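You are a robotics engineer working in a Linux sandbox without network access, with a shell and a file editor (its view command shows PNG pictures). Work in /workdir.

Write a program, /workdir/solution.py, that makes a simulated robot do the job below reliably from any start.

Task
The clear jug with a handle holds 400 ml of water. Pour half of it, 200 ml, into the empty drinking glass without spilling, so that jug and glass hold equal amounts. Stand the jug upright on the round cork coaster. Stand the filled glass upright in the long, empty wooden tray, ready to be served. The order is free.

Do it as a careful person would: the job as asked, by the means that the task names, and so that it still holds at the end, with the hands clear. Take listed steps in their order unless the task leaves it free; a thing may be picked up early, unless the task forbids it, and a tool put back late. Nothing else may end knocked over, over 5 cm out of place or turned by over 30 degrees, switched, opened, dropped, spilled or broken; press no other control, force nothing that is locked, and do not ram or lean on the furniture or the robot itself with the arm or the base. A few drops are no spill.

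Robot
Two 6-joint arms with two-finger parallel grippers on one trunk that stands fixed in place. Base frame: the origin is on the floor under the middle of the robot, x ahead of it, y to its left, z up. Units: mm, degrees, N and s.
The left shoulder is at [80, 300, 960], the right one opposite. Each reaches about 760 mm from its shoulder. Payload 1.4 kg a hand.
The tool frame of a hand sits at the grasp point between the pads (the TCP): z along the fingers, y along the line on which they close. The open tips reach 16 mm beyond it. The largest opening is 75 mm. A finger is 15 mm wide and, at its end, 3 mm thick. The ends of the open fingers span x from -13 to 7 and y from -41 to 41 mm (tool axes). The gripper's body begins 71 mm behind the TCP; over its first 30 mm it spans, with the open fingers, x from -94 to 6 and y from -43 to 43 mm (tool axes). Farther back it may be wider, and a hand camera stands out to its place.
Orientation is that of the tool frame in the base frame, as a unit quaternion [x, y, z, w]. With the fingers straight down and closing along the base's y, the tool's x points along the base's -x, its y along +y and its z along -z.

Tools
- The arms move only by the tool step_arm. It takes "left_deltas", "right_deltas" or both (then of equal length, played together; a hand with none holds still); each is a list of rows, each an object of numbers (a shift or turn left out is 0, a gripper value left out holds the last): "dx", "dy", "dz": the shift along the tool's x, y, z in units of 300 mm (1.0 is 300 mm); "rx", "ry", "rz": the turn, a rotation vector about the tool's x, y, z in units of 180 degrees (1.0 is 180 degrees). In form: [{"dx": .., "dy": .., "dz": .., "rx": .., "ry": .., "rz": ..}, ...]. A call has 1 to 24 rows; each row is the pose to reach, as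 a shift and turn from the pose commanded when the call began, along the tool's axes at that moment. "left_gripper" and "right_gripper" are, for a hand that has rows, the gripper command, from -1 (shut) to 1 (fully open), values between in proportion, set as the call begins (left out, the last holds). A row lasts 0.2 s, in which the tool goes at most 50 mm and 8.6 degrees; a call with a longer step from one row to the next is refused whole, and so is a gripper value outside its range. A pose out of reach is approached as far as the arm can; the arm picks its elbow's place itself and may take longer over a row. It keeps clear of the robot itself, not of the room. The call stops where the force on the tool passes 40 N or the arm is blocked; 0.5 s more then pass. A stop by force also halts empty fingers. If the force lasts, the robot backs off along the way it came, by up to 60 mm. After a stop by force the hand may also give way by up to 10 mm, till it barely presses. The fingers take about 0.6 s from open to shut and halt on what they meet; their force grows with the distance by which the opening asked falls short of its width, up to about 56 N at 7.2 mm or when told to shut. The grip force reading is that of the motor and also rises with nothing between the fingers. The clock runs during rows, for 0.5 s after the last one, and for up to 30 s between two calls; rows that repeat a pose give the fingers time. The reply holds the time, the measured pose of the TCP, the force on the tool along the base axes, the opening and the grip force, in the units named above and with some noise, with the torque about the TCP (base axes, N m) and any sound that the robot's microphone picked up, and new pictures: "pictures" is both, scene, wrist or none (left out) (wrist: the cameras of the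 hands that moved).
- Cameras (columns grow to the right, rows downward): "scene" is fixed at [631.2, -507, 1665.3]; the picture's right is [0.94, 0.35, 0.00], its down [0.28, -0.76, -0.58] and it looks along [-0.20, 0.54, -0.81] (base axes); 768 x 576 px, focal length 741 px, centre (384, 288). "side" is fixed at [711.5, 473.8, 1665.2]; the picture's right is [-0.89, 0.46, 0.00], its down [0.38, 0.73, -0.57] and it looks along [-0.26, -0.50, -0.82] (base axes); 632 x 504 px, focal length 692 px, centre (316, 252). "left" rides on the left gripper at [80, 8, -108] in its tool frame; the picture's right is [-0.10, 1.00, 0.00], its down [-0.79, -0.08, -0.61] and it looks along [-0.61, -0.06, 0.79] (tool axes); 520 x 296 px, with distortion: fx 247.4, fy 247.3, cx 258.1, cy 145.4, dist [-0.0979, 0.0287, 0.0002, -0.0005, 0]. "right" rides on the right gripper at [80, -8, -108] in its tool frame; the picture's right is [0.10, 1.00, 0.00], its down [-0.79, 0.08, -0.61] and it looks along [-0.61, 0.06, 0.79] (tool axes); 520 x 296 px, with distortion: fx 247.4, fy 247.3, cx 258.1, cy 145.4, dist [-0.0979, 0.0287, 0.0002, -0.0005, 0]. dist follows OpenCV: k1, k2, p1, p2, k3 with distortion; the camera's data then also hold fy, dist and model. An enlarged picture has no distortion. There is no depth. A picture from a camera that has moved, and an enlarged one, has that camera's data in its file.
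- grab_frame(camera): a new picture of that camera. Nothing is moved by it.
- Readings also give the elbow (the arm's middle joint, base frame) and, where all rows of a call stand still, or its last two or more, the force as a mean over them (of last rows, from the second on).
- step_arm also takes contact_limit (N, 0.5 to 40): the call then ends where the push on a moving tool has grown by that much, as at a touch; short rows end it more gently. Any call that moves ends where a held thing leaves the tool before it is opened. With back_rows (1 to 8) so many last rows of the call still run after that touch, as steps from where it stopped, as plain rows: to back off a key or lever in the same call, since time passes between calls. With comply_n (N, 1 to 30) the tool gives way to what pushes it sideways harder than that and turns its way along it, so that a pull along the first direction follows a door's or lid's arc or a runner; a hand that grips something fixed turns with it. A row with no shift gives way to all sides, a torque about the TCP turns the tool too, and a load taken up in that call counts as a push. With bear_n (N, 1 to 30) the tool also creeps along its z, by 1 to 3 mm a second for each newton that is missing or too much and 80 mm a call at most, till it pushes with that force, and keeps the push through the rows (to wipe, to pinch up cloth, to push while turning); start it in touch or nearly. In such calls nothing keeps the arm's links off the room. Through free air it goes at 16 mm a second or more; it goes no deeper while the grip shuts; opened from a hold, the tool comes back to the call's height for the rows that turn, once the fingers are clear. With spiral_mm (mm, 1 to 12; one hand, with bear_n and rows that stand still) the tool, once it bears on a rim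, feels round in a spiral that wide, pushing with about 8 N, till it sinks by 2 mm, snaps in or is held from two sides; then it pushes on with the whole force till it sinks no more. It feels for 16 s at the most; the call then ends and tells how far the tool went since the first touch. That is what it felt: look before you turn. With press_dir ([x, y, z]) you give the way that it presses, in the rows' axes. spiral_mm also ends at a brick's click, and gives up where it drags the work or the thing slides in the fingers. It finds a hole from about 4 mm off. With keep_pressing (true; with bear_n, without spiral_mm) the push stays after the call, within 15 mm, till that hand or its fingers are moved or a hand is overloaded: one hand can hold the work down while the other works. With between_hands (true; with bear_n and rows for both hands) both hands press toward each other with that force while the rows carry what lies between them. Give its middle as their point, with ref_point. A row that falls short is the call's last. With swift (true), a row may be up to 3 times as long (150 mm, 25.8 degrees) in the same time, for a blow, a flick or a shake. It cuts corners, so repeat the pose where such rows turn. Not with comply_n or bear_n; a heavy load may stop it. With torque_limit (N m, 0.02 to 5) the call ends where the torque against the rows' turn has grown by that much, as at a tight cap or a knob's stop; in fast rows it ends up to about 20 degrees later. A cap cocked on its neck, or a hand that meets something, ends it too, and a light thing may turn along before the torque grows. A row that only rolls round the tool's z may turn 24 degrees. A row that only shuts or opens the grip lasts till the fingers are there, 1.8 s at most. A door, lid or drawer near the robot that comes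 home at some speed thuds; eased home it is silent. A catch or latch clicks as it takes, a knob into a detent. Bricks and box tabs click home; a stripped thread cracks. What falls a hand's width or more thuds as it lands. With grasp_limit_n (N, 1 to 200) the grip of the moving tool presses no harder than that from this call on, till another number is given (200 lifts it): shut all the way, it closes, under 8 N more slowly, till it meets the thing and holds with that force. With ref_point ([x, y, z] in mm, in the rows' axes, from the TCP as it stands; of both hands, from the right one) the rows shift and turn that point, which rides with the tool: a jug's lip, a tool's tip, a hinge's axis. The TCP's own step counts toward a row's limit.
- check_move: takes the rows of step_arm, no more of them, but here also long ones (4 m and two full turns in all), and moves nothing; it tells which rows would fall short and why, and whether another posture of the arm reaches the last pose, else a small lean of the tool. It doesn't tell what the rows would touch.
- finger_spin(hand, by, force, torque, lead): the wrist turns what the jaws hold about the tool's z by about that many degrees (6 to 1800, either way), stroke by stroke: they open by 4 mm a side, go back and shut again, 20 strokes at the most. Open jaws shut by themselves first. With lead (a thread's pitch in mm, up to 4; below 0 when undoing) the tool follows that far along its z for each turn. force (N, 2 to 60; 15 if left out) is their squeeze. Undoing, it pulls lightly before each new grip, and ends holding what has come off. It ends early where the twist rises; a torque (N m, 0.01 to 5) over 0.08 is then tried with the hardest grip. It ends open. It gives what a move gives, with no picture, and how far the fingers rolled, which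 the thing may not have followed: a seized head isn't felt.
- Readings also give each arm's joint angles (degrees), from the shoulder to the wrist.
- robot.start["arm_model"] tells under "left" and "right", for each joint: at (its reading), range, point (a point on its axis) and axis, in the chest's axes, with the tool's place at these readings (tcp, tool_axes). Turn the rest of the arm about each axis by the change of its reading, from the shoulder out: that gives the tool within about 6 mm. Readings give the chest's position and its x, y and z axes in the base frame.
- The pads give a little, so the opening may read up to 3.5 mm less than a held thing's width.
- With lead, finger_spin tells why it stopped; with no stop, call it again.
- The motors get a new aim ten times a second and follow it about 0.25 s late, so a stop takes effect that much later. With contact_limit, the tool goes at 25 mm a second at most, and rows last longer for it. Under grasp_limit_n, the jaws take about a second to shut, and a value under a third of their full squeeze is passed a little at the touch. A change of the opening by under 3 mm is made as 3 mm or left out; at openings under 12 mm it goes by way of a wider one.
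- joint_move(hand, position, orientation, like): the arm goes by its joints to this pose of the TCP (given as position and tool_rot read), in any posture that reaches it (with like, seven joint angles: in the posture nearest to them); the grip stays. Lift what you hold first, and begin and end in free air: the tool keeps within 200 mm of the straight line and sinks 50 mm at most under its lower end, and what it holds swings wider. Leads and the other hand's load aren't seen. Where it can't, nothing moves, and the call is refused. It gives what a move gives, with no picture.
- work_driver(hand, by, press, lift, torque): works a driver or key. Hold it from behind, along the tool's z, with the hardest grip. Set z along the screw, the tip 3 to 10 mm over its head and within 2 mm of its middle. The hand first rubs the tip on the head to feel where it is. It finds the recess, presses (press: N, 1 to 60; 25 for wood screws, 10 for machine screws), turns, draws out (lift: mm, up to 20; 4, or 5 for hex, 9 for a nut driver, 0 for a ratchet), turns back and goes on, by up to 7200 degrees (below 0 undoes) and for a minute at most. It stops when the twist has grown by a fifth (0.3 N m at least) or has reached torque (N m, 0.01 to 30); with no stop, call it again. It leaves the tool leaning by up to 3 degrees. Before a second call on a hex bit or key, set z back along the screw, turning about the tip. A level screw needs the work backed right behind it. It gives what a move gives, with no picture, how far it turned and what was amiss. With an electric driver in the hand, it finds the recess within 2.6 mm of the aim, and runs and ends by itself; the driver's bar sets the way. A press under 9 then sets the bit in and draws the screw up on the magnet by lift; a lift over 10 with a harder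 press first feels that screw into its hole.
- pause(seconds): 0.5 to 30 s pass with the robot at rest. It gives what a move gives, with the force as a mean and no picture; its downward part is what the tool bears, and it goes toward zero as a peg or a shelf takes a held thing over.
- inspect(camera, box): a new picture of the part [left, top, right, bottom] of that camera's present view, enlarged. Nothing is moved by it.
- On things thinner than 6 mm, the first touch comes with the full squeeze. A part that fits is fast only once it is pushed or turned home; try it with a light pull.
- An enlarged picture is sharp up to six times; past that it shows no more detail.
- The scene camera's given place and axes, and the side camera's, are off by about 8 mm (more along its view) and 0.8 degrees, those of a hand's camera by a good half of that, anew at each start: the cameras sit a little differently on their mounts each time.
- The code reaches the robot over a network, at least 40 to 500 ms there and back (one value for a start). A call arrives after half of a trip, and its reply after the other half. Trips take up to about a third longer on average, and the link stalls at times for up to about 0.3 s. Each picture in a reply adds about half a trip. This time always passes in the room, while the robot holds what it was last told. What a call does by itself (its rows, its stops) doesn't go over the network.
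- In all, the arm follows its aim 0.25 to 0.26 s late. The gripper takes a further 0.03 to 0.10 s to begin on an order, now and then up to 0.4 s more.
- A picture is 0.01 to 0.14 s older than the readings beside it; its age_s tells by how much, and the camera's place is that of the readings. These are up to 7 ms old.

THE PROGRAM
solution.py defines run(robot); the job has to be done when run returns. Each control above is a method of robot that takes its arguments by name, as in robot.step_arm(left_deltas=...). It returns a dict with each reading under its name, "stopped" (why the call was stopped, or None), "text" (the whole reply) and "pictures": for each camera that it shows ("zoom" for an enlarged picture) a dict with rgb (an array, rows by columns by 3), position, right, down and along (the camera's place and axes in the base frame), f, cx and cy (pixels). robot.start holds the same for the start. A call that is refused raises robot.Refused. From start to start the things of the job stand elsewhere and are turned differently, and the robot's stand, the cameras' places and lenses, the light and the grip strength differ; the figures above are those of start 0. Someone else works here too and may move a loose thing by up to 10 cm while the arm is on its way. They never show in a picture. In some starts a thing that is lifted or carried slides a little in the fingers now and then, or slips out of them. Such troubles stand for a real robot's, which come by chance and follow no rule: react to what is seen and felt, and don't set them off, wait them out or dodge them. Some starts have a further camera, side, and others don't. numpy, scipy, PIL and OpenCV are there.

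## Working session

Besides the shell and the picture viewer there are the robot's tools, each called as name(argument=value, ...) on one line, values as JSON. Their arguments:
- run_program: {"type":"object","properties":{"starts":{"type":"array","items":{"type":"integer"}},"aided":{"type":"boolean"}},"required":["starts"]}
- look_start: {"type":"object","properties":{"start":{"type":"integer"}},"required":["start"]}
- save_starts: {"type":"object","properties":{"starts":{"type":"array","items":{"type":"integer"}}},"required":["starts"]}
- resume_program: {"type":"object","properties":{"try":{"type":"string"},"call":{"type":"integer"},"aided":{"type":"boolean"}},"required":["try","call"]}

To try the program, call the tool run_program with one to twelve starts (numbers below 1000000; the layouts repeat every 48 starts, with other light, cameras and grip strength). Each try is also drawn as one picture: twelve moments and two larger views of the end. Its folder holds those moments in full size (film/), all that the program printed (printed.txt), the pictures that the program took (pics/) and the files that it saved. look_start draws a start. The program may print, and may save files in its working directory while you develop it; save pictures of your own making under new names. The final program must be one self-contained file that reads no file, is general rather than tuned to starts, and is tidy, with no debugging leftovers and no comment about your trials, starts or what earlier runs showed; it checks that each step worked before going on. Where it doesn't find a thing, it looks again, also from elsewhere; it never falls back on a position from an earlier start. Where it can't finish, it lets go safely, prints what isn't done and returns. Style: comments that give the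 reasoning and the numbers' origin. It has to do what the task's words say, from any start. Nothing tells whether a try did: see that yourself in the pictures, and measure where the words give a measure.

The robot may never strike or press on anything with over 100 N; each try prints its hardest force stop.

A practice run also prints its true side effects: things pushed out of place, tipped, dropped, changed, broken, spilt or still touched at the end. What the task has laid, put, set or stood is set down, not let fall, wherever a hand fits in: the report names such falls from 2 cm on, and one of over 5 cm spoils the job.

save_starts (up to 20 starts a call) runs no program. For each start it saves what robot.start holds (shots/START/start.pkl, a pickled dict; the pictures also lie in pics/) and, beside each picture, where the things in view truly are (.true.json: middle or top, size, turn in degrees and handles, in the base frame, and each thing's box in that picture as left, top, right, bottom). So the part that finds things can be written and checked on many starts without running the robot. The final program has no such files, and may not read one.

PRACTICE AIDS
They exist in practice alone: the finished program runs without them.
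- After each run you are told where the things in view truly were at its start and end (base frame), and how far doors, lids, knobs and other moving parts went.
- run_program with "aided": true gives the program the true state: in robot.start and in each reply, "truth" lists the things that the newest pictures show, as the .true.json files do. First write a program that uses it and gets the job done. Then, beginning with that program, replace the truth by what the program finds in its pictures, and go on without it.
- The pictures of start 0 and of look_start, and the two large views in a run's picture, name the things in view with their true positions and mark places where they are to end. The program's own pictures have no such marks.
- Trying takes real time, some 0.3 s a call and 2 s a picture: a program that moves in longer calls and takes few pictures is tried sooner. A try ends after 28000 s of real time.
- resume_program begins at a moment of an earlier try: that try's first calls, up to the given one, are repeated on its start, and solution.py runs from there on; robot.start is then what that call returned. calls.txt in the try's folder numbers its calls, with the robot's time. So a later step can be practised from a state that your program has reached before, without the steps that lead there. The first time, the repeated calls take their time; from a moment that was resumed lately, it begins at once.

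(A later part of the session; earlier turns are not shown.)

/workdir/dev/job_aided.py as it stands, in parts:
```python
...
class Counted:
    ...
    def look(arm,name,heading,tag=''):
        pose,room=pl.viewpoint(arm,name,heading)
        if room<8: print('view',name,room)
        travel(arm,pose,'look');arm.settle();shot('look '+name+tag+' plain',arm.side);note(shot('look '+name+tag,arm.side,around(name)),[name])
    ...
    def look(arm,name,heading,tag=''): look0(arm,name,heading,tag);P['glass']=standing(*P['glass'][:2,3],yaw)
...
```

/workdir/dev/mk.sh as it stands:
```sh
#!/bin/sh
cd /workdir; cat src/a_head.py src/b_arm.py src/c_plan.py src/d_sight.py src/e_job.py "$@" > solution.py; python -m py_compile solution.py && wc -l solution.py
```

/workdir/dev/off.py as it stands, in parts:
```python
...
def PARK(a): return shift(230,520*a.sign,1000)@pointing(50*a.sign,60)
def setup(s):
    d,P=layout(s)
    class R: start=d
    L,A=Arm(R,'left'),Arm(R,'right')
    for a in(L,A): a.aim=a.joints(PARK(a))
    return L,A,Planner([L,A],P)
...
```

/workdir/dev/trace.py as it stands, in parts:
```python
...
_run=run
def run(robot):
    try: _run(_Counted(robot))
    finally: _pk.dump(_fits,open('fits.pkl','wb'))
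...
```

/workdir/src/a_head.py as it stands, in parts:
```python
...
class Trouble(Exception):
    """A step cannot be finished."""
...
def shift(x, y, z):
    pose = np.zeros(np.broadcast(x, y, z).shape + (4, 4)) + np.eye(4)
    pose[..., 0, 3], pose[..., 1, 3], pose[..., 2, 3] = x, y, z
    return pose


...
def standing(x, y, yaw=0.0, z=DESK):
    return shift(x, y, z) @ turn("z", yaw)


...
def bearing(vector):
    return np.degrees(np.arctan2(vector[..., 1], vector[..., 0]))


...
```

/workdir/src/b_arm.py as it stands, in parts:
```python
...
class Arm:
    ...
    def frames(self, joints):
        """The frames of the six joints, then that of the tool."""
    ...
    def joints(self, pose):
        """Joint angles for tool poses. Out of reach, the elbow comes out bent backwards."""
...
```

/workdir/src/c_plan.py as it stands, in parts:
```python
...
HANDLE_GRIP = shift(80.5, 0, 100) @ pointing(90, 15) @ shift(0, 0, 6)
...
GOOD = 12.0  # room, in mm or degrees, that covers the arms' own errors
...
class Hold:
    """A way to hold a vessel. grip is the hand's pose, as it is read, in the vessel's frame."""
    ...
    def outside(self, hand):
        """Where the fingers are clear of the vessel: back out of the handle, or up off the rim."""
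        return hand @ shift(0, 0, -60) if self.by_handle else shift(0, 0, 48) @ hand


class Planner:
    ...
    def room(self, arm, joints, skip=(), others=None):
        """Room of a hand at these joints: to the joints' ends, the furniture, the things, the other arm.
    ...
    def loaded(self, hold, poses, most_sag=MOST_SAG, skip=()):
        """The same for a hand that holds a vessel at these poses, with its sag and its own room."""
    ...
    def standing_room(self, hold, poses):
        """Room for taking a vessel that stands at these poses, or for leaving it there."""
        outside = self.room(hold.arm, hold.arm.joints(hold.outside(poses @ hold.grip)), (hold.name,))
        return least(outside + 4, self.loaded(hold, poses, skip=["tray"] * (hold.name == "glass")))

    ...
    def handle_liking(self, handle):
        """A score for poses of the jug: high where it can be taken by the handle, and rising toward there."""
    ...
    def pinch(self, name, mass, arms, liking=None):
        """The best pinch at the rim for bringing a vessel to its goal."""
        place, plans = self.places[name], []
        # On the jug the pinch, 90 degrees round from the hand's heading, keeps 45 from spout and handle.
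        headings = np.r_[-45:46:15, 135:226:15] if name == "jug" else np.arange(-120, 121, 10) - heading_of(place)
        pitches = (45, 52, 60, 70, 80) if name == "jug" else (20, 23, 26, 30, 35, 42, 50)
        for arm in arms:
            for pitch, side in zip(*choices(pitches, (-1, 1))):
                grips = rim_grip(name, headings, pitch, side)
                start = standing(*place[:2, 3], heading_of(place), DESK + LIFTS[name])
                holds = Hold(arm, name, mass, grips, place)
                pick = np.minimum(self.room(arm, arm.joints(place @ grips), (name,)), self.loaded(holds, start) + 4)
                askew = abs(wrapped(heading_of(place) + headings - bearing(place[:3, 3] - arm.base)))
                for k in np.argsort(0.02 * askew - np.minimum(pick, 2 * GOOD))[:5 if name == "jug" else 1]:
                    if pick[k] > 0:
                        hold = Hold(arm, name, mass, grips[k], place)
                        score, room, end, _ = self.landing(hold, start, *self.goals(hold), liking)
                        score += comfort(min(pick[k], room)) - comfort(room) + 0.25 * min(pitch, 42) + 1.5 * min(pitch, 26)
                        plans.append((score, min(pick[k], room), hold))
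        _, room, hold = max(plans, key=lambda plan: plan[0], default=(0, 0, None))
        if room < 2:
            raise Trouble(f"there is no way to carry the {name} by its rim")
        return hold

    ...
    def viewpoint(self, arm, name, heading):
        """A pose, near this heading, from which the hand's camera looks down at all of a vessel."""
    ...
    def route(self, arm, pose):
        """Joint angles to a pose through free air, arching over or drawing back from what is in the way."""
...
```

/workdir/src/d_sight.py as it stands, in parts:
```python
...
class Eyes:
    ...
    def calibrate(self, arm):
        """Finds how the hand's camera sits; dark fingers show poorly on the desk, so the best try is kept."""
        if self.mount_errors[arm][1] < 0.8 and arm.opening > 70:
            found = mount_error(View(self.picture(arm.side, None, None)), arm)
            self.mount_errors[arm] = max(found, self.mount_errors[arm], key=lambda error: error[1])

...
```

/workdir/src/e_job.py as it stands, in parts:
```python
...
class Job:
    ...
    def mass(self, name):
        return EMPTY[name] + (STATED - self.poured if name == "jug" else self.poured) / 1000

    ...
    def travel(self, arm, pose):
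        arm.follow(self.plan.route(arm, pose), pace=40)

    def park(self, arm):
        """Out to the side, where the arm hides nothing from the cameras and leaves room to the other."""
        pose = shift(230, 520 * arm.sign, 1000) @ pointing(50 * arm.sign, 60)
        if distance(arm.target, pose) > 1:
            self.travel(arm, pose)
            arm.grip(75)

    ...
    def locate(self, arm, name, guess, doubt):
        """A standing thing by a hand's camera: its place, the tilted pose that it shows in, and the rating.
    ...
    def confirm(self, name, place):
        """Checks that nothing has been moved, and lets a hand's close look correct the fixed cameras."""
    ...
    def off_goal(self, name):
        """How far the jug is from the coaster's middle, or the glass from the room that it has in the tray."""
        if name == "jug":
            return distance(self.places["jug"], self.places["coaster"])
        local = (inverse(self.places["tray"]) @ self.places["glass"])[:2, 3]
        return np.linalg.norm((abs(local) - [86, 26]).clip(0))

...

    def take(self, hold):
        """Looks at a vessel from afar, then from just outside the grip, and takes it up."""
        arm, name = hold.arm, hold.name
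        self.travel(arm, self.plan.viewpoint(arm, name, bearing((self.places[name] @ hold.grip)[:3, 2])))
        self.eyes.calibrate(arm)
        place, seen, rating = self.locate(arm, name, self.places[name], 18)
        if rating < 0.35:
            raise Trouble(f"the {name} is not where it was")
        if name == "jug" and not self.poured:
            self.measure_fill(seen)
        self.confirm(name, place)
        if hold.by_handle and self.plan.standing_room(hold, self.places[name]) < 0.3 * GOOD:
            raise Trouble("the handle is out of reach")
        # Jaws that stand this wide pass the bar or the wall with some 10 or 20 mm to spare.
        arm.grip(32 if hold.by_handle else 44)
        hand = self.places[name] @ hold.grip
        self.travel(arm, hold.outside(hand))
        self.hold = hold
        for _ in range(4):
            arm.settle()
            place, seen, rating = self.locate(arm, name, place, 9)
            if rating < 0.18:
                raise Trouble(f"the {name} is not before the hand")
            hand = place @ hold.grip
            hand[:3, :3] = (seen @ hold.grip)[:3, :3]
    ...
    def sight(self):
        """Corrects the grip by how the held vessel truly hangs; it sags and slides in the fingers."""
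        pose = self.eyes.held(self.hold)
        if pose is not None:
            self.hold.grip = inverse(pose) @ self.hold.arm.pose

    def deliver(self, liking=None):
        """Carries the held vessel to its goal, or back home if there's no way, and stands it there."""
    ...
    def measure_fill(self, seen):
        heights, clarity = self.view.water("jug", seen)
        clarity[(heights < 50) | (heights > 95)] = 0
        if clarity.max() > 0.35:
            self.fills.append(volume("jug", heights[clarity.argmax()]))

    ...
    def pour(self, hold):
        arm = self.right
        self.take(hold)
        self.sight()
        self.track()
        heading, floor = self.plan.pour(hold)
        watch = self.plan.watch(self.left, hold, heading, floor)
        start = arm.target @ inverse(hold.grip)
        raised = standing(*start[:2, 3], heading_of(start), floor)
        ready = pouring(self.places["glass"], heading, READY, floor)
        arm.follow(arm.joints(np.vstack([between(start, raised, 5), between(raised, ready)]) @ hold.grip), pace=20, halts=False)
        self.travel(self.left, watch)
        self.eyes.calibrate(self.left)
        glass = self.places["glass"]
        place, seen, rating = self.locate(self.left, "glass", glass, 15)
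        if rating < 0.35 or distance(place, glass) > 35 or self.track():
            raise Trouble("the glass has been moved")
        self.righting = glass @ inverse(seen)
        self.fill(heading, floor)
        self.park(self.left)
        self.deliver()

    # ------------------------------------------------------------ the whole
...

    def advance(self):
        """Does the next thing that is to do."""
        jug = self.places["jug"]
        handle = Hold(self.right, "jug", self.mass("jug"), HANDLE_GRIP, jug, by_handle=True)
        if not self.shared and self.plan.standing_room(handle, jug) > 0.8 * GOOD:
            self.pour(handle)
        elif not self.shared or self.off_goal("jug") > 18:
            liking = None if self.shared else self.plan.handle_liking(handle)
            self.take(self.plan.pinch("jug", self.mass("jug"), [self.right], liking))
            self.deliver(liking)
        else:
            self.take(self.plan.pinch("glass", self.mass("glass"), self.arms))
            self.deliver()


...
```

```bash
cd /workdir; python - <<'E'
p='src/c_plan.py';s=open(p).read()
s=s.replace('''                pick = np.minimum(self.room(arm, arm.joints(place @ grips), (name,)), self.loaded(holds, start) + 4)
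''','''                pick = np.minimum(self.standing_room(holds, place), self.loaded(holds, start) + 4)
''')
s=s.replace("pitches = (45, 52, 60, 70, 80) if","pitches = (35, 40, 45, 52, 60, 70, 80) if")
s=s.replace("+ 0.25 * min(pitch, 42) + 1.5 * min(pitch, 26)","+ 0.25 * min(pitch, 42) + 1.5 * min(pitch, pitches[2])")
open(p,'w').write(s)
p='src/e_job.py';s=open(p).read()
a=s.index('    def take(self');b=s.index('        # Jaws that stand this wide')
s=s[:a]+'''    def look(self, hold):
        """Looks at a vessel from where the hand will come, which also sets the fixed cameras right."""
        arm, name = hold.arm, hold.name
        self.travel(arm, self.plan.viewpoint(arm, name, bearing((self.places[name] @ hold.grip)[:3, 2])))
        self.eyes.calibrate(arm)
        place, seen, rating = self.locate(arm, name, self.places[name], 18)
        if rating < 0.35:
            raise Trouble(f"the {name} is not where it was")
        if name == "jug" and not self.poured:
            self.measure_fill(seen)
        self.confirm(name, place)

    def take(self, hold):
        """Looks at a vessel from just outside the grip until the hand is lined up, and takes it up."""
        arm, name, place = hold.arm, hold.name, self.places[hold.name]
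'''+s[b:]
s=s.replace('''        hand = self.places[name] @ hold.grip
        self.travel(arm, hold.outside(hand))''','''        self.travel(arm, hold.outside(place @ hold.grip))''')
a=s.index('    def advance(self');b=s.index('def run(')
s=s[:a]+'''    def next_hold(self, arms, least_room):
        """How to take the vessel that is to be moved next, and what to favour when standing it."""
        jug = self.places["jug"]
        handle = Hold(self.right, "jug", self.mass("jug"), HANDLE_GRIP, jug, by_handle=True)
        if not self.shared and self.plan.standing_room(handle, jug) > least_room:
            return handle, None
        if not self.shared or self.off_goal("jug") > 18:
            liking = None if self.shared else self.plan.handle_liking(handle)
            return self.plan.pinch("jug", self.mass("jug"), [self.right], liking), liking
        return self.plan.pinch("glass", self.mass("glass"), arms), None

    def advance(self):
        """Does the next thing that is to do. The grip is chosen anew once a hand has looked."""
        hold, _ = self.next_hold(self.arms, 0.8 * GOOD)
        self.look(hold)
        hold, liking = self.next_hold([hold.arm], 0.6 * GOOD)
        self.take(hold)
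        if hold.by_handle:
            self.pour(hold)
        self.deliver(liking)


'''+s[b:]
s=s.replace('''        arm = self.right
        self.take(hold)
        self.sight()''','''        arm = self.right
        self.sight()''')
s=s.replace('''        self.park(self.left)
        self.deliver()
''','''        self.park(self.left)
''')
open(p,'w').write(s)
E
dev/mk.sh dev/trace.py; (cd dev; python off.py | cut -c1-170 | awk '{print $1,$2,$3,$4,$6,$7,$8,$9,$(NF-3),$(NF-2),$(NF-1)} /TROUBLE/' | paste - - | head -24) & python dev/mock.py 5 2>&1 | tail -12; wait
```

```text
1323 solution.py
   mock: released jug height -4 t 55
   mock: released jug height -4 t 102
   mock: released jug height -3 t 216
   mock: released glass height -4 t 263
Done: the glass holds 204 ml.
end: calls 192 t 274 cpu 36 water 202 spill 0 jug off 2 glass [-39.   3.] /tmp/mock4266
0 h-428 [p52 r33 sw-80] h23 pour 90 [6, 8, 18]	1 h9 [p60 r30 sw40] h23 pour 102 [8, 16, 19]
2 h-530 [p52 r28 sw-60] h23 pour 93 [8, 11, 18]	3 h-131 [p45 r26 sw170] h22 pour 75 [3, 3, 8]
4 h-716 [p45 r30 sw-80] h23 pour 81 [8, 13, 14]	5 h-420 [p45 r30 sw150] h-16 [p45 r27 [8, 13, 19]
6 h-454 [p52 r30 sw-120] h23 pour 87 [8, 17, 18]	7 h-509 [p45 r15 sw160] h20 pour 105 [7, 8, 15]
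8 h-161 [p52 r24 sw140] h23 pour 102 [8, 17, 17]	9 h12 pour 111 r20 back r18 lift42 [8, 18, 19]
10 h-516 [p45 r30 sw-110] h23 pour 99 [3, 8, 14]	11 h-109 [p60 r30 sw-60] h22 pour 87 [8, 14, 18]
12 h-58 [p52 r24 sw-30] h18 pour 87 [8, 17, 18]	13 h-462 [p45 r24 sw110] h17 pour 90 [5, 8, 14]
14 h-7 [p60 r28 sw30] h23 pour 84 [8, 14, 18]	15 h-27 [p52 r17 sw-10] h23 pour 99 [8, 14, 18]
16 h-531 [p52 r26 sw-60] h18 pour 90 [8, 9, 18]	17 h-495 [p52 r18 sw-110] h19 pour 90 [7, 8, 10]
18 h0 [p60 r30 sw70] h23 pour 87 [8, 15, 18]	19 h17 pour 105 r20 back r23 lift42 [8, 15, 20]
20 h0 [p52 r26 sw40] h23 pour 111 [8, 18, 20]	21 h16 pour 87 r18 back r22 lift42 [8, 15, 28]
22 h-390 [p40 r20 sw150] h16 pour 105 [8, 10, 12]	23 h-49 [p52 r24 sw110] h23 pour 96 [8, 17, 18]
24 h-31 [p52 r22 sw130] h17 pour 93 [8, 14, 18]	25 h-481 [p60 r17 sw-130] h20 pour 81 [8, 10, 12]
26 h-429 [p45 r20 sw-150] h16 pour 96 [8, 12, 13]	27 h-52 [p45 r29 sw150] h23 pour 96 [8, 19, 19]
28 h-55 [p60 r26 sw130] h21 pour 75 [3, 3, 8]	29 h-108 [p45 r29 sw150] h18 pour 93 [8, 16, 19]
30 h17 pour 90 r18 back r19 lift42 [8, 28, 28]	31 h5 [p45 r26 sw30] h19 pour 78 [8, 14, 14]
32 h15 pour 99 r20 back r13 lift42 [8, 13, 19]	33 h11 pour 96 r18 back r23 lift42 [8, 11, 26]
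34 h-559 [p45 r15 sw-30] h21 pour 87 [8, 13, 21]	35 h-4 [p45 r27 sw20] h23 pour 102 [8, 18, 20]
```

run_program(starts=[5], aided=true)

```text
start 5: the program ran to its end; ended at 361 s after 253 calls; force stops 0; side effects: none; picture: runs/025_start5/film.png
truly, at the start (base frame, mm): water jug middle [567.0, -125.0, 834.0], turned 143.0 degrees; tumbler middle [437.0, 26.0, 796.0], turned 142.0 degrees; coaster top [300.0, -153.0, 756.0], turned -99.0 degrees; string tray top [678.0, 58.0, 754.0], turned -5.0 degrees; practice notebook middle [420.0, 350.0, 758.0], turned -84.0 degrees; pencil middle [390.0, 465.0, 756.0], turned 7.0 degrees; coaster middle [300.0, -153.0, 753.0], turned -99.0 degrees; computer mouse middle [680.0, 295.0, 771.0], turned -80.0 degrees; desk lamp arm middle [627.0, 355.0, 1181.0], turned to 0.1 degrees (shut -25.0, open 30.0); mahogany ukulele middle [427.0, 770.0, 789.0], turned -26.0 degrees; string tray middle [678.0, 58.0, 770.0], turned -5.0 degrees; desk pad middle [544.0, 654.0, 751.0], turned -90.0 degrees; keyboard middle [705.0, 565.0, 765.0], turned -86.0 degrees
truly, at the end (base frame, mm): water jug middle [310.0, -154.0, 840.0], turned -18.0 degrees; tumbler middle [651.0, 59.0, 800.0], turned 178.0 degrees; coaster top [301.0, -153.0, 756.0], turned -99.0 degrees; string tray top [678.0, 58.0, 754.0], turned -5.0 degrees; pencil middle [390.0, 465.0, 756.0], turned 7.0 degrees; practice notebook middle [420.0, 350.0, 758.0], turned -84.0 degrees; mahogany ukulele middle [427.0, 770.0, 789.0], turned -26.0 degrees; desk pad middle [544.0, 654.0, 751.0], turned -90.0 degrees
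truly, parts that move: desk lamp arm turns from -25 (shut) to 30 (open) degrees: 0.1 at the start, 0.1 to 0.1 on the way, 0.1 at the end; mahogany ukulele g string slides from 0 (shut) to 3 (open) mm: 0 at the start, 0 to 0 on the way, 0 at the end; mahogany ukulele c string slides from 0 (shut) to 3 (open) mm: 0 at the start, 0 to 0 on the way, 0 at the end; mahogany ukulele e string slides from 0 (shut) to 3 (open) mm: 0 at the start, 0 to 0 on the way, 0 at the end; mahogany ukulele a string slides from 0 (shut) to 3 (open) mm: 0 at the start, 0 to 0 on the way, 0 at the end; desk lamp button slides from 0 (shut) to 3 (open) mm: -0 at the start, -0 to -0 on the way, -0 at the end
Done: the glass holds 197 ml.
```

```bash
cd /workdir; cat > dev/lg.sh <<'E'
#!/bin/sh
# compact view of a run's log
grep -v -E "    fit [0-9]+ (scene|side) (coaster|tray)|  survey " $1/log.txt | awk '!($3=="fit" && ($5=="scene"||$5=="side") && substr($8,2)+0<1.2)' | cut -c1-150
E
chmod +x dev/lg.sh; dev/lg.sh runs/025_start5
```

```text
  2   4.2 CLEAR
  9  11.5     fit 9 scene jug 0.59 s1.9 from guess [0 0 0] err [9 3 0] tilt 1/0 yaw -2
 10  11.5     fit 10 side jug 0.49 s1.7 from guess [4 6 3] err [10  5  3] tilt 1/0 yaw -1
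 11  11.5     fit 11 scene glass 0.55 s3.2 from guess [-1  1 -1] err [ 9  5 -1] tilt 0/0
 12  11.5     fit 12 side glass 0.53 s2.8 from guess [0 0 0] err [8 4 0] tilt 0/0
 12  11.5 SURVEYED off goal 283 155 fills [] poured 0
 14  25.7   mount right [-1.4 -5.5 -5.3] 1.11
 15  25.7     fit 15 right jug 0.59 s1.0 from guess [ -9 -14  -3] err [-1 -9 -4] tilt 1/0 yaw -6
 15  25.7   locate jug 0.59 [-10 -11  -5] err [-1 -7 -5] tilt 0/0 yaw -6
 15  25.7   water jug 69.2:0.71 (382 ml) 65.2:0.27 (358 ml) [0]
 17  25.7     fit 17 scene glass 0.46 s3.2 from guess [-1  1 -1] err [ 9  6 -1] tilt 1/0
 17  25.7 TAKE jug right pitch 52
 21  35.1     fit 21 right jug 0.35 s1.2 from guess [10  3 -2] err [11 -3 -2] tilt 1/0 yaw -5
 21  35.1   locate jug 0.35 [ 8 -1 -2] err [ 9 -5 -2] tilt 0/0 yaw -5
 23  35.1     fit 23 scene glass 0.14 s3.2 from guess [-2 -1 -1] err [-81 -15  -1] tilt 0/0
 24  35.1     fit 24 scene glass 0.13 s3.2 from guess [-2  0  0] err [-138   30    0] tilt 0/0
 25  35.1     fit 25 scene glass 0.24 s3.2 from guess [-1  0 -1] err [ 2 -3 -1] tilt 1/0
 30  47.5 took 6.5
 30  47.5 DELIVER
 32  47.5     fit 32 scene glass 0.13 s3.2 from guess [-1 -1  0] err [-87  -1   0] tilt 0/0
 33  47.5     fit 33 scene glass 0.08 s3.2 from guess [-2  0  0] err [-63  77   0] tilt 0/0
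 34  47.5     fit 34 scene glass 0.13 s3.2 from guess [ 1 -1  0] err [-36 -44   0] tilt 0/0
 35  47.5   landing room 28 [ 305. -155.  756.] lift 26.0
 38  56.5     fit 38 scene glass 0.55 s3.2 from guess [-1  1 -1] err [ 7 -3 -1] tilt 1/0
 39  56.5     fit 39 scene jug 0.34 s1.8 from guess [24  5 -3] err [ 3  0 -6] tilt 4/4 yaw -4
 40  56.5     fit 40 side jug 0.43 s1.7 from guess [15 -6 -1] err [ -4 -12  -4] tilt 4/4 yaw 5
 40  56.5   sight foot [ 312. -171.  766.] tilt 4
 43  63.4     fit 43 scene jug 0.34 s1.8 from guess [ 7 14  1] err [ 3  0 -4] tilt 2/2 yaw -3
 44  63.4     fit 44 side jug 0.37 s1.7 from guess [1 3 3] err [ 0 -9 -2] tilt 2/2 yaw 3
 44  63.4   sight foot [ 306. -149.  778.] tilt 2
 47  67.4     fit 47 scene jug 0.38 s1.8 from guess [ 7 10  3] err [ 5 -2  0] tilt 2/2 yaw -1
 48  67.4     fit 48 side jug 0.41 s1.7 from guess [9 9 4] err [ 6 -3  1] tilt 2/2 yaw 2
 48  67.4   sight foot [ 315. -145.  778.] tilt 2
 51  71.2     fit 51 scene jug 0.33 s1.8 from guess [-8  3 -6] err [ 2  0 -5] tilt 3/0 yaw -5
 52  71.2     fit 52 side jug 0.40 s1.7 from guess [5 6 6] err [13  4  8] tilt 1/0 yaw 1
 52  71.2   sight foot [ 307. -150.  779.] tilt 1
 55  77.6 WITHDRAW
 59  83.5 CLEAR
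 63  90.2     fit 63 scene glass 0.54 s3.2 from guess [-1  2 -1] err [ 7 -3 -1] tilt 1/0
 63  90.2 SURVEYED off goal 6 155 fills [382.] poured 0
 64  97.9   mount right [-1.4 -5.5 -5.3] 1.11
 65  97.9     fit 65 right jug 0.52 s1.1 from guess [-4 -7  0] err [ 1 -9  0] tilt 0/0 yaw -4
 65  97.9   locate jug 0.52 [-5 -6 -1] err [ 0 -9 -1] tilt 0/0 yaw -4
 65  97.9   water jug 71.2:0.82 (393 ml) 61.0:0.38 (333 ml) [0]
 67  97.9     fit 67 scene glass 0.55 s3.2 from guess [-1  1 -1] err [ 7 -3 -1] tilt 1/0
 67  97.9 TAKE jug right pitch 45
 71 107.8     fit 71 right jug 0.39 s1.2 from guess [5 6 2] err [ 7 -1  2] tilt 1/0 yaw -1
 71 107.8   locate jug 0.39 [2 6 2] err [ 5 -1  2] tilt 0/0 yaw -1
 74 111.0     fit 74 right jug 0.44 s1.2 from guess [5 3 0] err [8 1 2] tilt 2/0 yaw 0
 74 111.0   locate jug 0.44 [-1  0  1] err [ 5 -1  3] tilt 0/0 yaw 0
 76 111.0     fit 76 scene glass 0.55 s3.2 from guess [-1  1 -1] err [ 4 -7 -1] tilt 1/0
 80 121.1 took 4.2
 80 121.1 DELIVER
 82 121.1     fit 82 scene glass 0.55 s3.2 from guess [-1  2 -1] err [ 5 -3 -1] tilt 1/0
 82 121.1   landing room 25 [ 302. -155.  756.] lift 26.0
 85 127.7     fit 85 scene glass 0.54 s3.2 from guess [-1  1 -1] err [ 5 -3 -1] tilt 1/0
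 86 127.7     fit 86 scene jug 0.54 s1.8 from guess [ 4 11  0] err [ 1 -2  0] tilt 3/3 yaw 0
 86 127.7   sight foot [ 296. -147.  769.] tilt 3
 89 133.7     fit 89 scene jug 0.54 s1.8 from guess [-2  1  2] err [ 1 -2  2] tilt 2/1 yaw 0
 89 133.7   sight foot [ 300. -152.  776.] tilt 2
 90 137.8 WITHDRAW
 94 143.9 CLEAR
 98 148.5     fit 98 scene glass 0.55 s3.2 from guess [-1  2 -1] err [ 5 -3 -1] tilt 1/0
 98 148.5 SURVEYED off goal 6 155 fills [382. 393.] poured 0
 99 155.0   mount right [-1.4 -5.5 -5.3] 1.11
100 155.0     fit 100 right jug 0.50 s1.0 from guess [-12  -6  -9] err [ -4 -10 -10] tilt 4/0 yaw -4
100 155.0   locate jug 0.50 [ 2 -5 -3] err [  4 -10  -3] tilt 0/0 yaw -5
100 155.0   water jug 69.8:1.06 (385 ml) 62.0:0.38 (339 ml) [0]
102 155.0     fit 102 scene glass 0.55 s3.2 from guess [-1  1 -1] err [ 5 -3 -1] tilt 1/0
102 155.0 TAKE jug right handle
106 163.9     fit 106 right jug 0.28 s1.1 from guess [-15  11   2] err [-1  3 -1] tilt 7/0 yaw 1
106 163.9   locate jug 0.28 [-1  9 -7] err [ 3  2 -7] tilt 0/0 yaw 1
109 167.5     fit 109 right jug 0.32 s1.2 from guess [-14   1  12] err [-1  6  2] tilt 8/0 yaw 4
109 167.5   locate jug 0.32 [-1  4  5] err [ 3  7 -1] tilt 0/0 yaw 3
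112 170.8     fit 112 right jug 0.34 s1.2 from guess [-17  -1   2] err [-4  2 -3] tilt 7/0 yaw -1
112 170.8   locate jug 0.34 [-1 -5 -9] err [  1   0 -10] tilt 0/0 yaw -2
115 174.3     fit 115 right jug 0.34 s1.2 from guess [-11   5  13] err [0 3 0] tilt 7/0 yaw -1
115 174.3   locate jug 0.34 [3 2 4] err [ 3  3 -7] tilt 0/0 yaw -1
118 174.3     fit 118 scene glass 0.57 s3.2 from guess [-1  1 -1] err [ 6 -7 -1] tilt 1/0
122 186.4 took 15.0
123 186.4     fit 123 scene jug 0.43 s1.8 from guess [-5 -3 10] err [1 1 1] tilt 5/3 yaw -0
123 186.4   sight foot [ 301. -151.  778.] tilt 5
125 186.4     fit 125 scene glass 0.55 s3.2 from guess [-1  1 -1] err [ 5  0 -1] tilt 1/0
129 201.0   mount left [-5.4 -2.8  7.2] 1.06
130 201.0     fit 130 left glass 0.62 s1.8 from guess [-10   2  -2] err [-3  2 -2] tilt 2/0
130 201.0   locate glass 0.62 [-4  2 -3] err [ 1  2 -3] tilt 0/0
132 201.0     fit 132 scene glass 0.37 s3.2 from guess [-1 -1 -1] err [ 5  0 -1] tilt 0/0
133 201.0 FILL
134 201.0     fit 134 left jug 0.55 s0.7 from guess [ 7 -6  2] err [ 7 -4 -1] tilt 41/40 yaw -4
134 201.0   mouth True lip [-36.  -1. 158.] tilt 40.6 roll 1.4
136 207.2     fit 136 left jug 0.59 s0.7 from guess [-1  1 -3] err [ 7 -3 -1] tilt 46/46 yaw -5
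136 207.2   mouth True lip [-20.  -1. 152.] tilt 45.5 roll -0.1
138 210.3     fit 138 left jug 0.62 s0.7 from guess [ 1  4 -2] err [ 8  0 -2] tilt 55/56 yaw -5
138 210.3   mouth True lip [-10.   2. 128.] tilt 55.1 roll -2.4
139 210.3   water glass 56.5:0.08 (173 ml) 14.0:0.08 (14 ml) [56]
140 212.8   tip 58.0 read 57.9 lip [2. 1. 3.]
141 212.8   water glass 14.0:0.09 (14 ml) 56.8:0.08 (174 ml) [59]
142 214.7   tip 60.0 read 59.9 lip [ 2. -0.  2.]
143 214.7   water glass 14.0:0.10 (14 ml) 56.8:0.08 (174 ml) [61]
144 216.6   tip 62.0 read 61.9 lip [-0. -1. -0.]
145 216.6   water glass 14.0:0.10 (14 ml) 56.5:0.07 (173 ml) [63]
146 218.2   tip 63.0 read 62.6 lip [2. 1. 3.]
147 218.2   water glass 14.0:0.09 (14 ml) 56.8:0.06 (174 ml) [64]
148 219.8   tip 64.0 read 63.8 lip [ 2. -1.  2.]
149 219.8   water glass 14.2:0.44 (15 ml) 56.8:0.09 (174 ml) [66]
150 221.5   tip 64.8 read 64.5 lip [ 1. -1.  1.]
151 221.5   water glass 19.0:0.60 (32 ml) 23.0:0.10 (46 ml) [66]
152 223.1   tip 65.6 read 65.4 lip [ 1. -1.  1.]
153 223.1   water glass 23.0:0.57 (46 ml) 27.0:0.09 (60 ml) [67]
154 224.7   tip 66.4 read 65.7 lip [3. 0. 3.]
155 224.7   water glass 25.8:0.62 (56 ml) 21.8:0.10 (41 ml) [68]
156 226.4   tip 67.3 read 66.9 lip [1. 0. 1.]
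157 226.4   water glass 30.2:0.43 (72 ml) 56.8:0.10 (174 ml) [69]
158 228.1   tip 68.1 read 67.8 lip [2. 0. 1.]
159 228.1   water glass 35.0:0.52 (90 ml) 39.0:0.19 (105 ml) [70]
160 229.9   tip 68.8 read 68.6 lip [2. 0. 2.]
161 229.9   water glass 38.8:0.71 (104 ml) 42.8:0.12 (119 ml) [70]
162 231.5   tip 69.7 read 69.1 lip [2. 1. 3.]
163 231.5   water glass 41.0:0.55 (112 ml) 56.5:0.09 (173 ml) [71]
164 233.2   tip 70.6 read 70.3 lip [ 2. -0.  2.]
165 233.2   water glass 44.5:0.50 (126 ml) 56.5:0.10 (173 ml) [72]
166 234.8   tip 71.4 read 70.9 lip [ 2. -0.  3.]
167 234.8   water glass 48.5:0.37 (141 ml) 56.5:0.12 (173 ml) [73]
168 236.4   tip 72.0 read 71.7 lip [ 2. -0.  2.]
169 236.4   water glass 51.8:0.41 (154 ml) 56.5:0.11 (173 ml) [73]
170 238.1   tip 72.5 read 71.8 lip [2. 1. 2.]
171 238.1   water glass 53.5:0.47 (161 ml) 57.5:0.06 (177 ml) [74]
172 239.7   tip 73.0 read 72.2 lip [2. 0. 3.]
173 239.7   water glass 54.5:0.53 (165 ml) 45.2:0.06 (129 ml) [74]
174 241.4   tip 73.6 read 72.9 lip [2. 0. 2.]
175 241.4   water glass 57.8:0.56 (178 ml) 45.0:0.11 (128 ml) [75]
177 242.9   water glass 59.0:0.52 (183 ml) 15.5:0.12 (19 ml) [75]
178 244.5   tip 73.7 read 73.4 lip [ 2. -0.  1.]
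179 244.5   water glass 60.2:0.28 (188 ml) 56.2:0.11 (172 ml) [75]
180 246.2   tip 74.2 read 73.8 lip [2. 0. 2.]
181 246.2   water glass 61.8:0.51 (194 ml) 56.2:0.11 (172 ml) [76]
182 248.8   tip 40.0 read 40.1 lip [ 5.  5. -0.]
184 251.5   water glass 62.5:0.59 (197 ml) 19.5:0.11 (33 ml) [42]
187 259.2 DELIVER
189 259.2     fit 189 scene glass 0.32 s3.2 from guess [ 0 -2  2] err [ 8 -3  2] tilt 1/0
190 259.2   landing room 13 [ 303. -152.  756.] lift 42.0
193 267.0     fit 193 scene jug 0.40 s1.8 from guess [ -1 -10   2] err [3 2 3] tilt 6/8 yaw -1
193 267.0   sight foot [ 311. -163.  792.] tilt 6
196 271.4     fit 196 scene jug 0.39 s1.8 from guess [ 1 -8  1] err [ 3 -2  4] tilt 4/3 yaw 0
197 271.4     fit 197 side jug 0.65 s1.7 from guess [5 0 3] err [8 4 7] tilt 3/3 yaw -2
197 271.4   sight foot [ 309. -154.  777.] tilt 3
200 275.3     fit 200 scene jug 0.46 s1.8 from guess [ -4 -16  -2] err [ 6 -1  7] tilt 2/2 yaw 0
200 275.3   sight foot [ 298. -167.  771.] tilt 2
203 279.1     fit 203 scene jug 0.45 s1.8 from guess [-1 -4  1] err [ 7 -2  7] tilt 1/1 yaw -0
203 279.1   sight foot [ 301. -156.  773.] tilt 1
206 284.8     off aim right [-1.  3.  9.] aim [ -4.  55. 142. -70.  68.  -8.] order [ -4.  54. 143. -72.  68.  -7.]
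206 284.8 WITHDRAW
210 291.9 CLEAR
213 297.8 SURVEYED off goal 10 155 fills [382. 393. 385.] poured 197
214 304.4   mount left [-5.4 -2.8  7.2] 1.06
215 304.4     fit 215 left glass 0.60 s1.5 from guess [-11   9  -6] err [-4  6 -6] tilt 2/0
215 304.4   locate glass 0.60 [-6  7 -3] err [ 0  5 -3] tilt 0/0
216 304.4 TAKE glass left pitch 30
220 311.4     fit 220 left glass 0.25 s2.6 from guess [-3 -3 -7] err [ 1  0 -7] tilt 2/0
220 311.4   locate glass 0.25 [ 2 -3 -6] err [ 4  0 -6] tilt 0/0
223 314.5     fit 223 left glass 0.24 s2.8 from guess [-4  0 -1] err [ 1  1 -7] tilt 2/0
223 314.5   locate glass 0.24 [1 1 0] err [ 5  1 -6] tilt 0/0
228 324.9     off aim left [ -3.   5. -15.] aim [-40.  75. 113.  -6.  -1.  -1.] order [-40.  76. 112. -11.  -1.  -0.]
228 324.9 took 6.8
228 324.9 DELIVER
229 324.9   landing room 20 [660.  60. 754.] lift 62.0
232 329.3     fit 232 scene glass 0.39 s2.7 from guess [  8 -13  -3] err [5 1 0] tilt 5/6
233 329.3     fit 233 side glass 0.48 s2.4 from guess [ 8 -8  1] err [5 5 3] tilt 6/6
233 329.3   sight foot [664.  50. 808.] tilt 6
236 334.5     fit 236 scene glass 0.38 s2.7 from guess [ 2 -2 -2] err [ 6 -1  2] tilt 0/0
237 334.5     fit 237 side glass 0.51 s2.4 from guess [1 4 1] err [5 6 6] tilt 1/0
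237 334.5   sight foot [662.  65. 815.] tilt 1
240 338.1     fit 240 scene glass 0.41 s2.7 from guess [ 0 -6 -4] err [ 6 -1  1] tilt 1/2
240 338.1   sight foot [659.  54. 803.] tilt 1
241 340.2     off aim left [ -3.  -2. -16.] aim [-30.  28.  30.  38.  26. -16.] order [-30.  30.  29.  35.  28. -15.]
243 341.5     fit 243 scene glass 0.39 s2.7 from guess [-1 -1 -2] err [ 6  1 -1] tilt 0/1
244 341.5     fit 244 side glass 0.50 s2.4 from guess [-2  2  2] err [5 5 3] tilt 0/1
244 341.5   sight foot [657.  62. 808.] tilt 0
245 347.4 WITHDRAW
248 352.4     off aim left [ -1.   1. -16.] aim [-30.  26.  28.  40.  26. -16.] order [-30.  26.  28.  40.  26. -16.]
249 353.9 CLEAR
250 358.1 !! left hand out of reach, approached as far as the arm can: row 17 (row 17: the arm would meet the robot's body; short by 32.0 mm and 7.0 d
250 358.1     off aim left [  -4. -158. -137.] aim [ 53. 107. 103.  64.  -1.   2.] order [ 53. 107. 101.  65.  -1.   3.]
253 359.2     fit 253 scene glass 0.53 s3.0 from guess [0 1 0] err [ 6 -1  0] tilt 0/0
253 359.2 SURVEYED off goal 10 0 fills [382. 393. 385.] poured 197
```

```bash
cd /workdir; sed -n 248,253p runs/025_start5/calls.txt | cut -c1-300; python - <<'E'
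import sys;sys.path.insert(0,'/workdir/dev')
from off import *
L,A,pl=setup(5);P=pl.places;P['jug']=standing(293,-148,-18,756);P['glass']=standing(651,59,0,754)
L.aim=np.array([-30,26,28,40,26,-16.]);L.aim=L.joints(shift(0,0,15)@L.target);r=pl.route(L,PARK(L));
for q,ro in zip(r[::3],pl.room(L,r)[::3]): print(q.round(),L.frames(q)[-1][:3,3].round(),L.frames(q)[2][:3,3].round(),ro.round())
E
```

```text
248 352.4 s step_arm
249 353.9 s step_arm
250 358.1 s step_arm
251 359.2 s step_arm
252 359.4 s inspect
253 361.0 s inspect
[-30.  26.  25.  43.  26. -16.] [655.  28. 897.] [ 283.  171. 1076.] 13.0
[-30.  40.  47.  45.  24. -15.] [592.  65. 884.] [ 254.  190. 1128.] 23.0
[-28.  53.  70.  46.  22. -13.] [512. 118. 870.] [ 217.  216. 1171.] 22.0
[-26.  64.  87.  48.  20. -12.] [443. 168. 864.] [ 182.  241. 1198.] 53.0
[-23.  70.  93.  50.  18. -10.] [419. 197. 873.] [ 161.  258. 1208.] 52.0
[-18.  76.  99.  51.  16.  -9.] [394. 229. 880.] [ 139.  274. 1216.] 51.0
[-13.  82. 105.  53.  14.  -8.] [367. 262. 885.] [ 114.  287. 1222.] 49.0
[ -7.  88. 111.  54.  12.  -6.] [335. 294. 887.] [  87.  297. 1224.] 48.0
[ -0.  94. 116.  56.  10.  -5.] [301. 323. 886.] [  60.  300. 1223.] 45.0
[  8. 100. 122.  57.   8.  -4.] [263. 347. 882.] [  33.  296. 1220.] 39.0
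[ 17. 106. 128.  59.   5.  -2.] [224. 364. 876.] [   7.  284. 1213.] 33.0
[ 26. 110. 128.  60.   3.  -1.] [211. 385. 884.] [  -3.  269. 1208.] 33.0
[ 37. 109. 117.  62.   1.   1.] [235. 438. 930.] [   9.  262. 1210.] 40.0
[ 49. 107. 106.  63.  -1.   2.] [236. 499. 982.] [  22.  257. 1212.] 38.0
```

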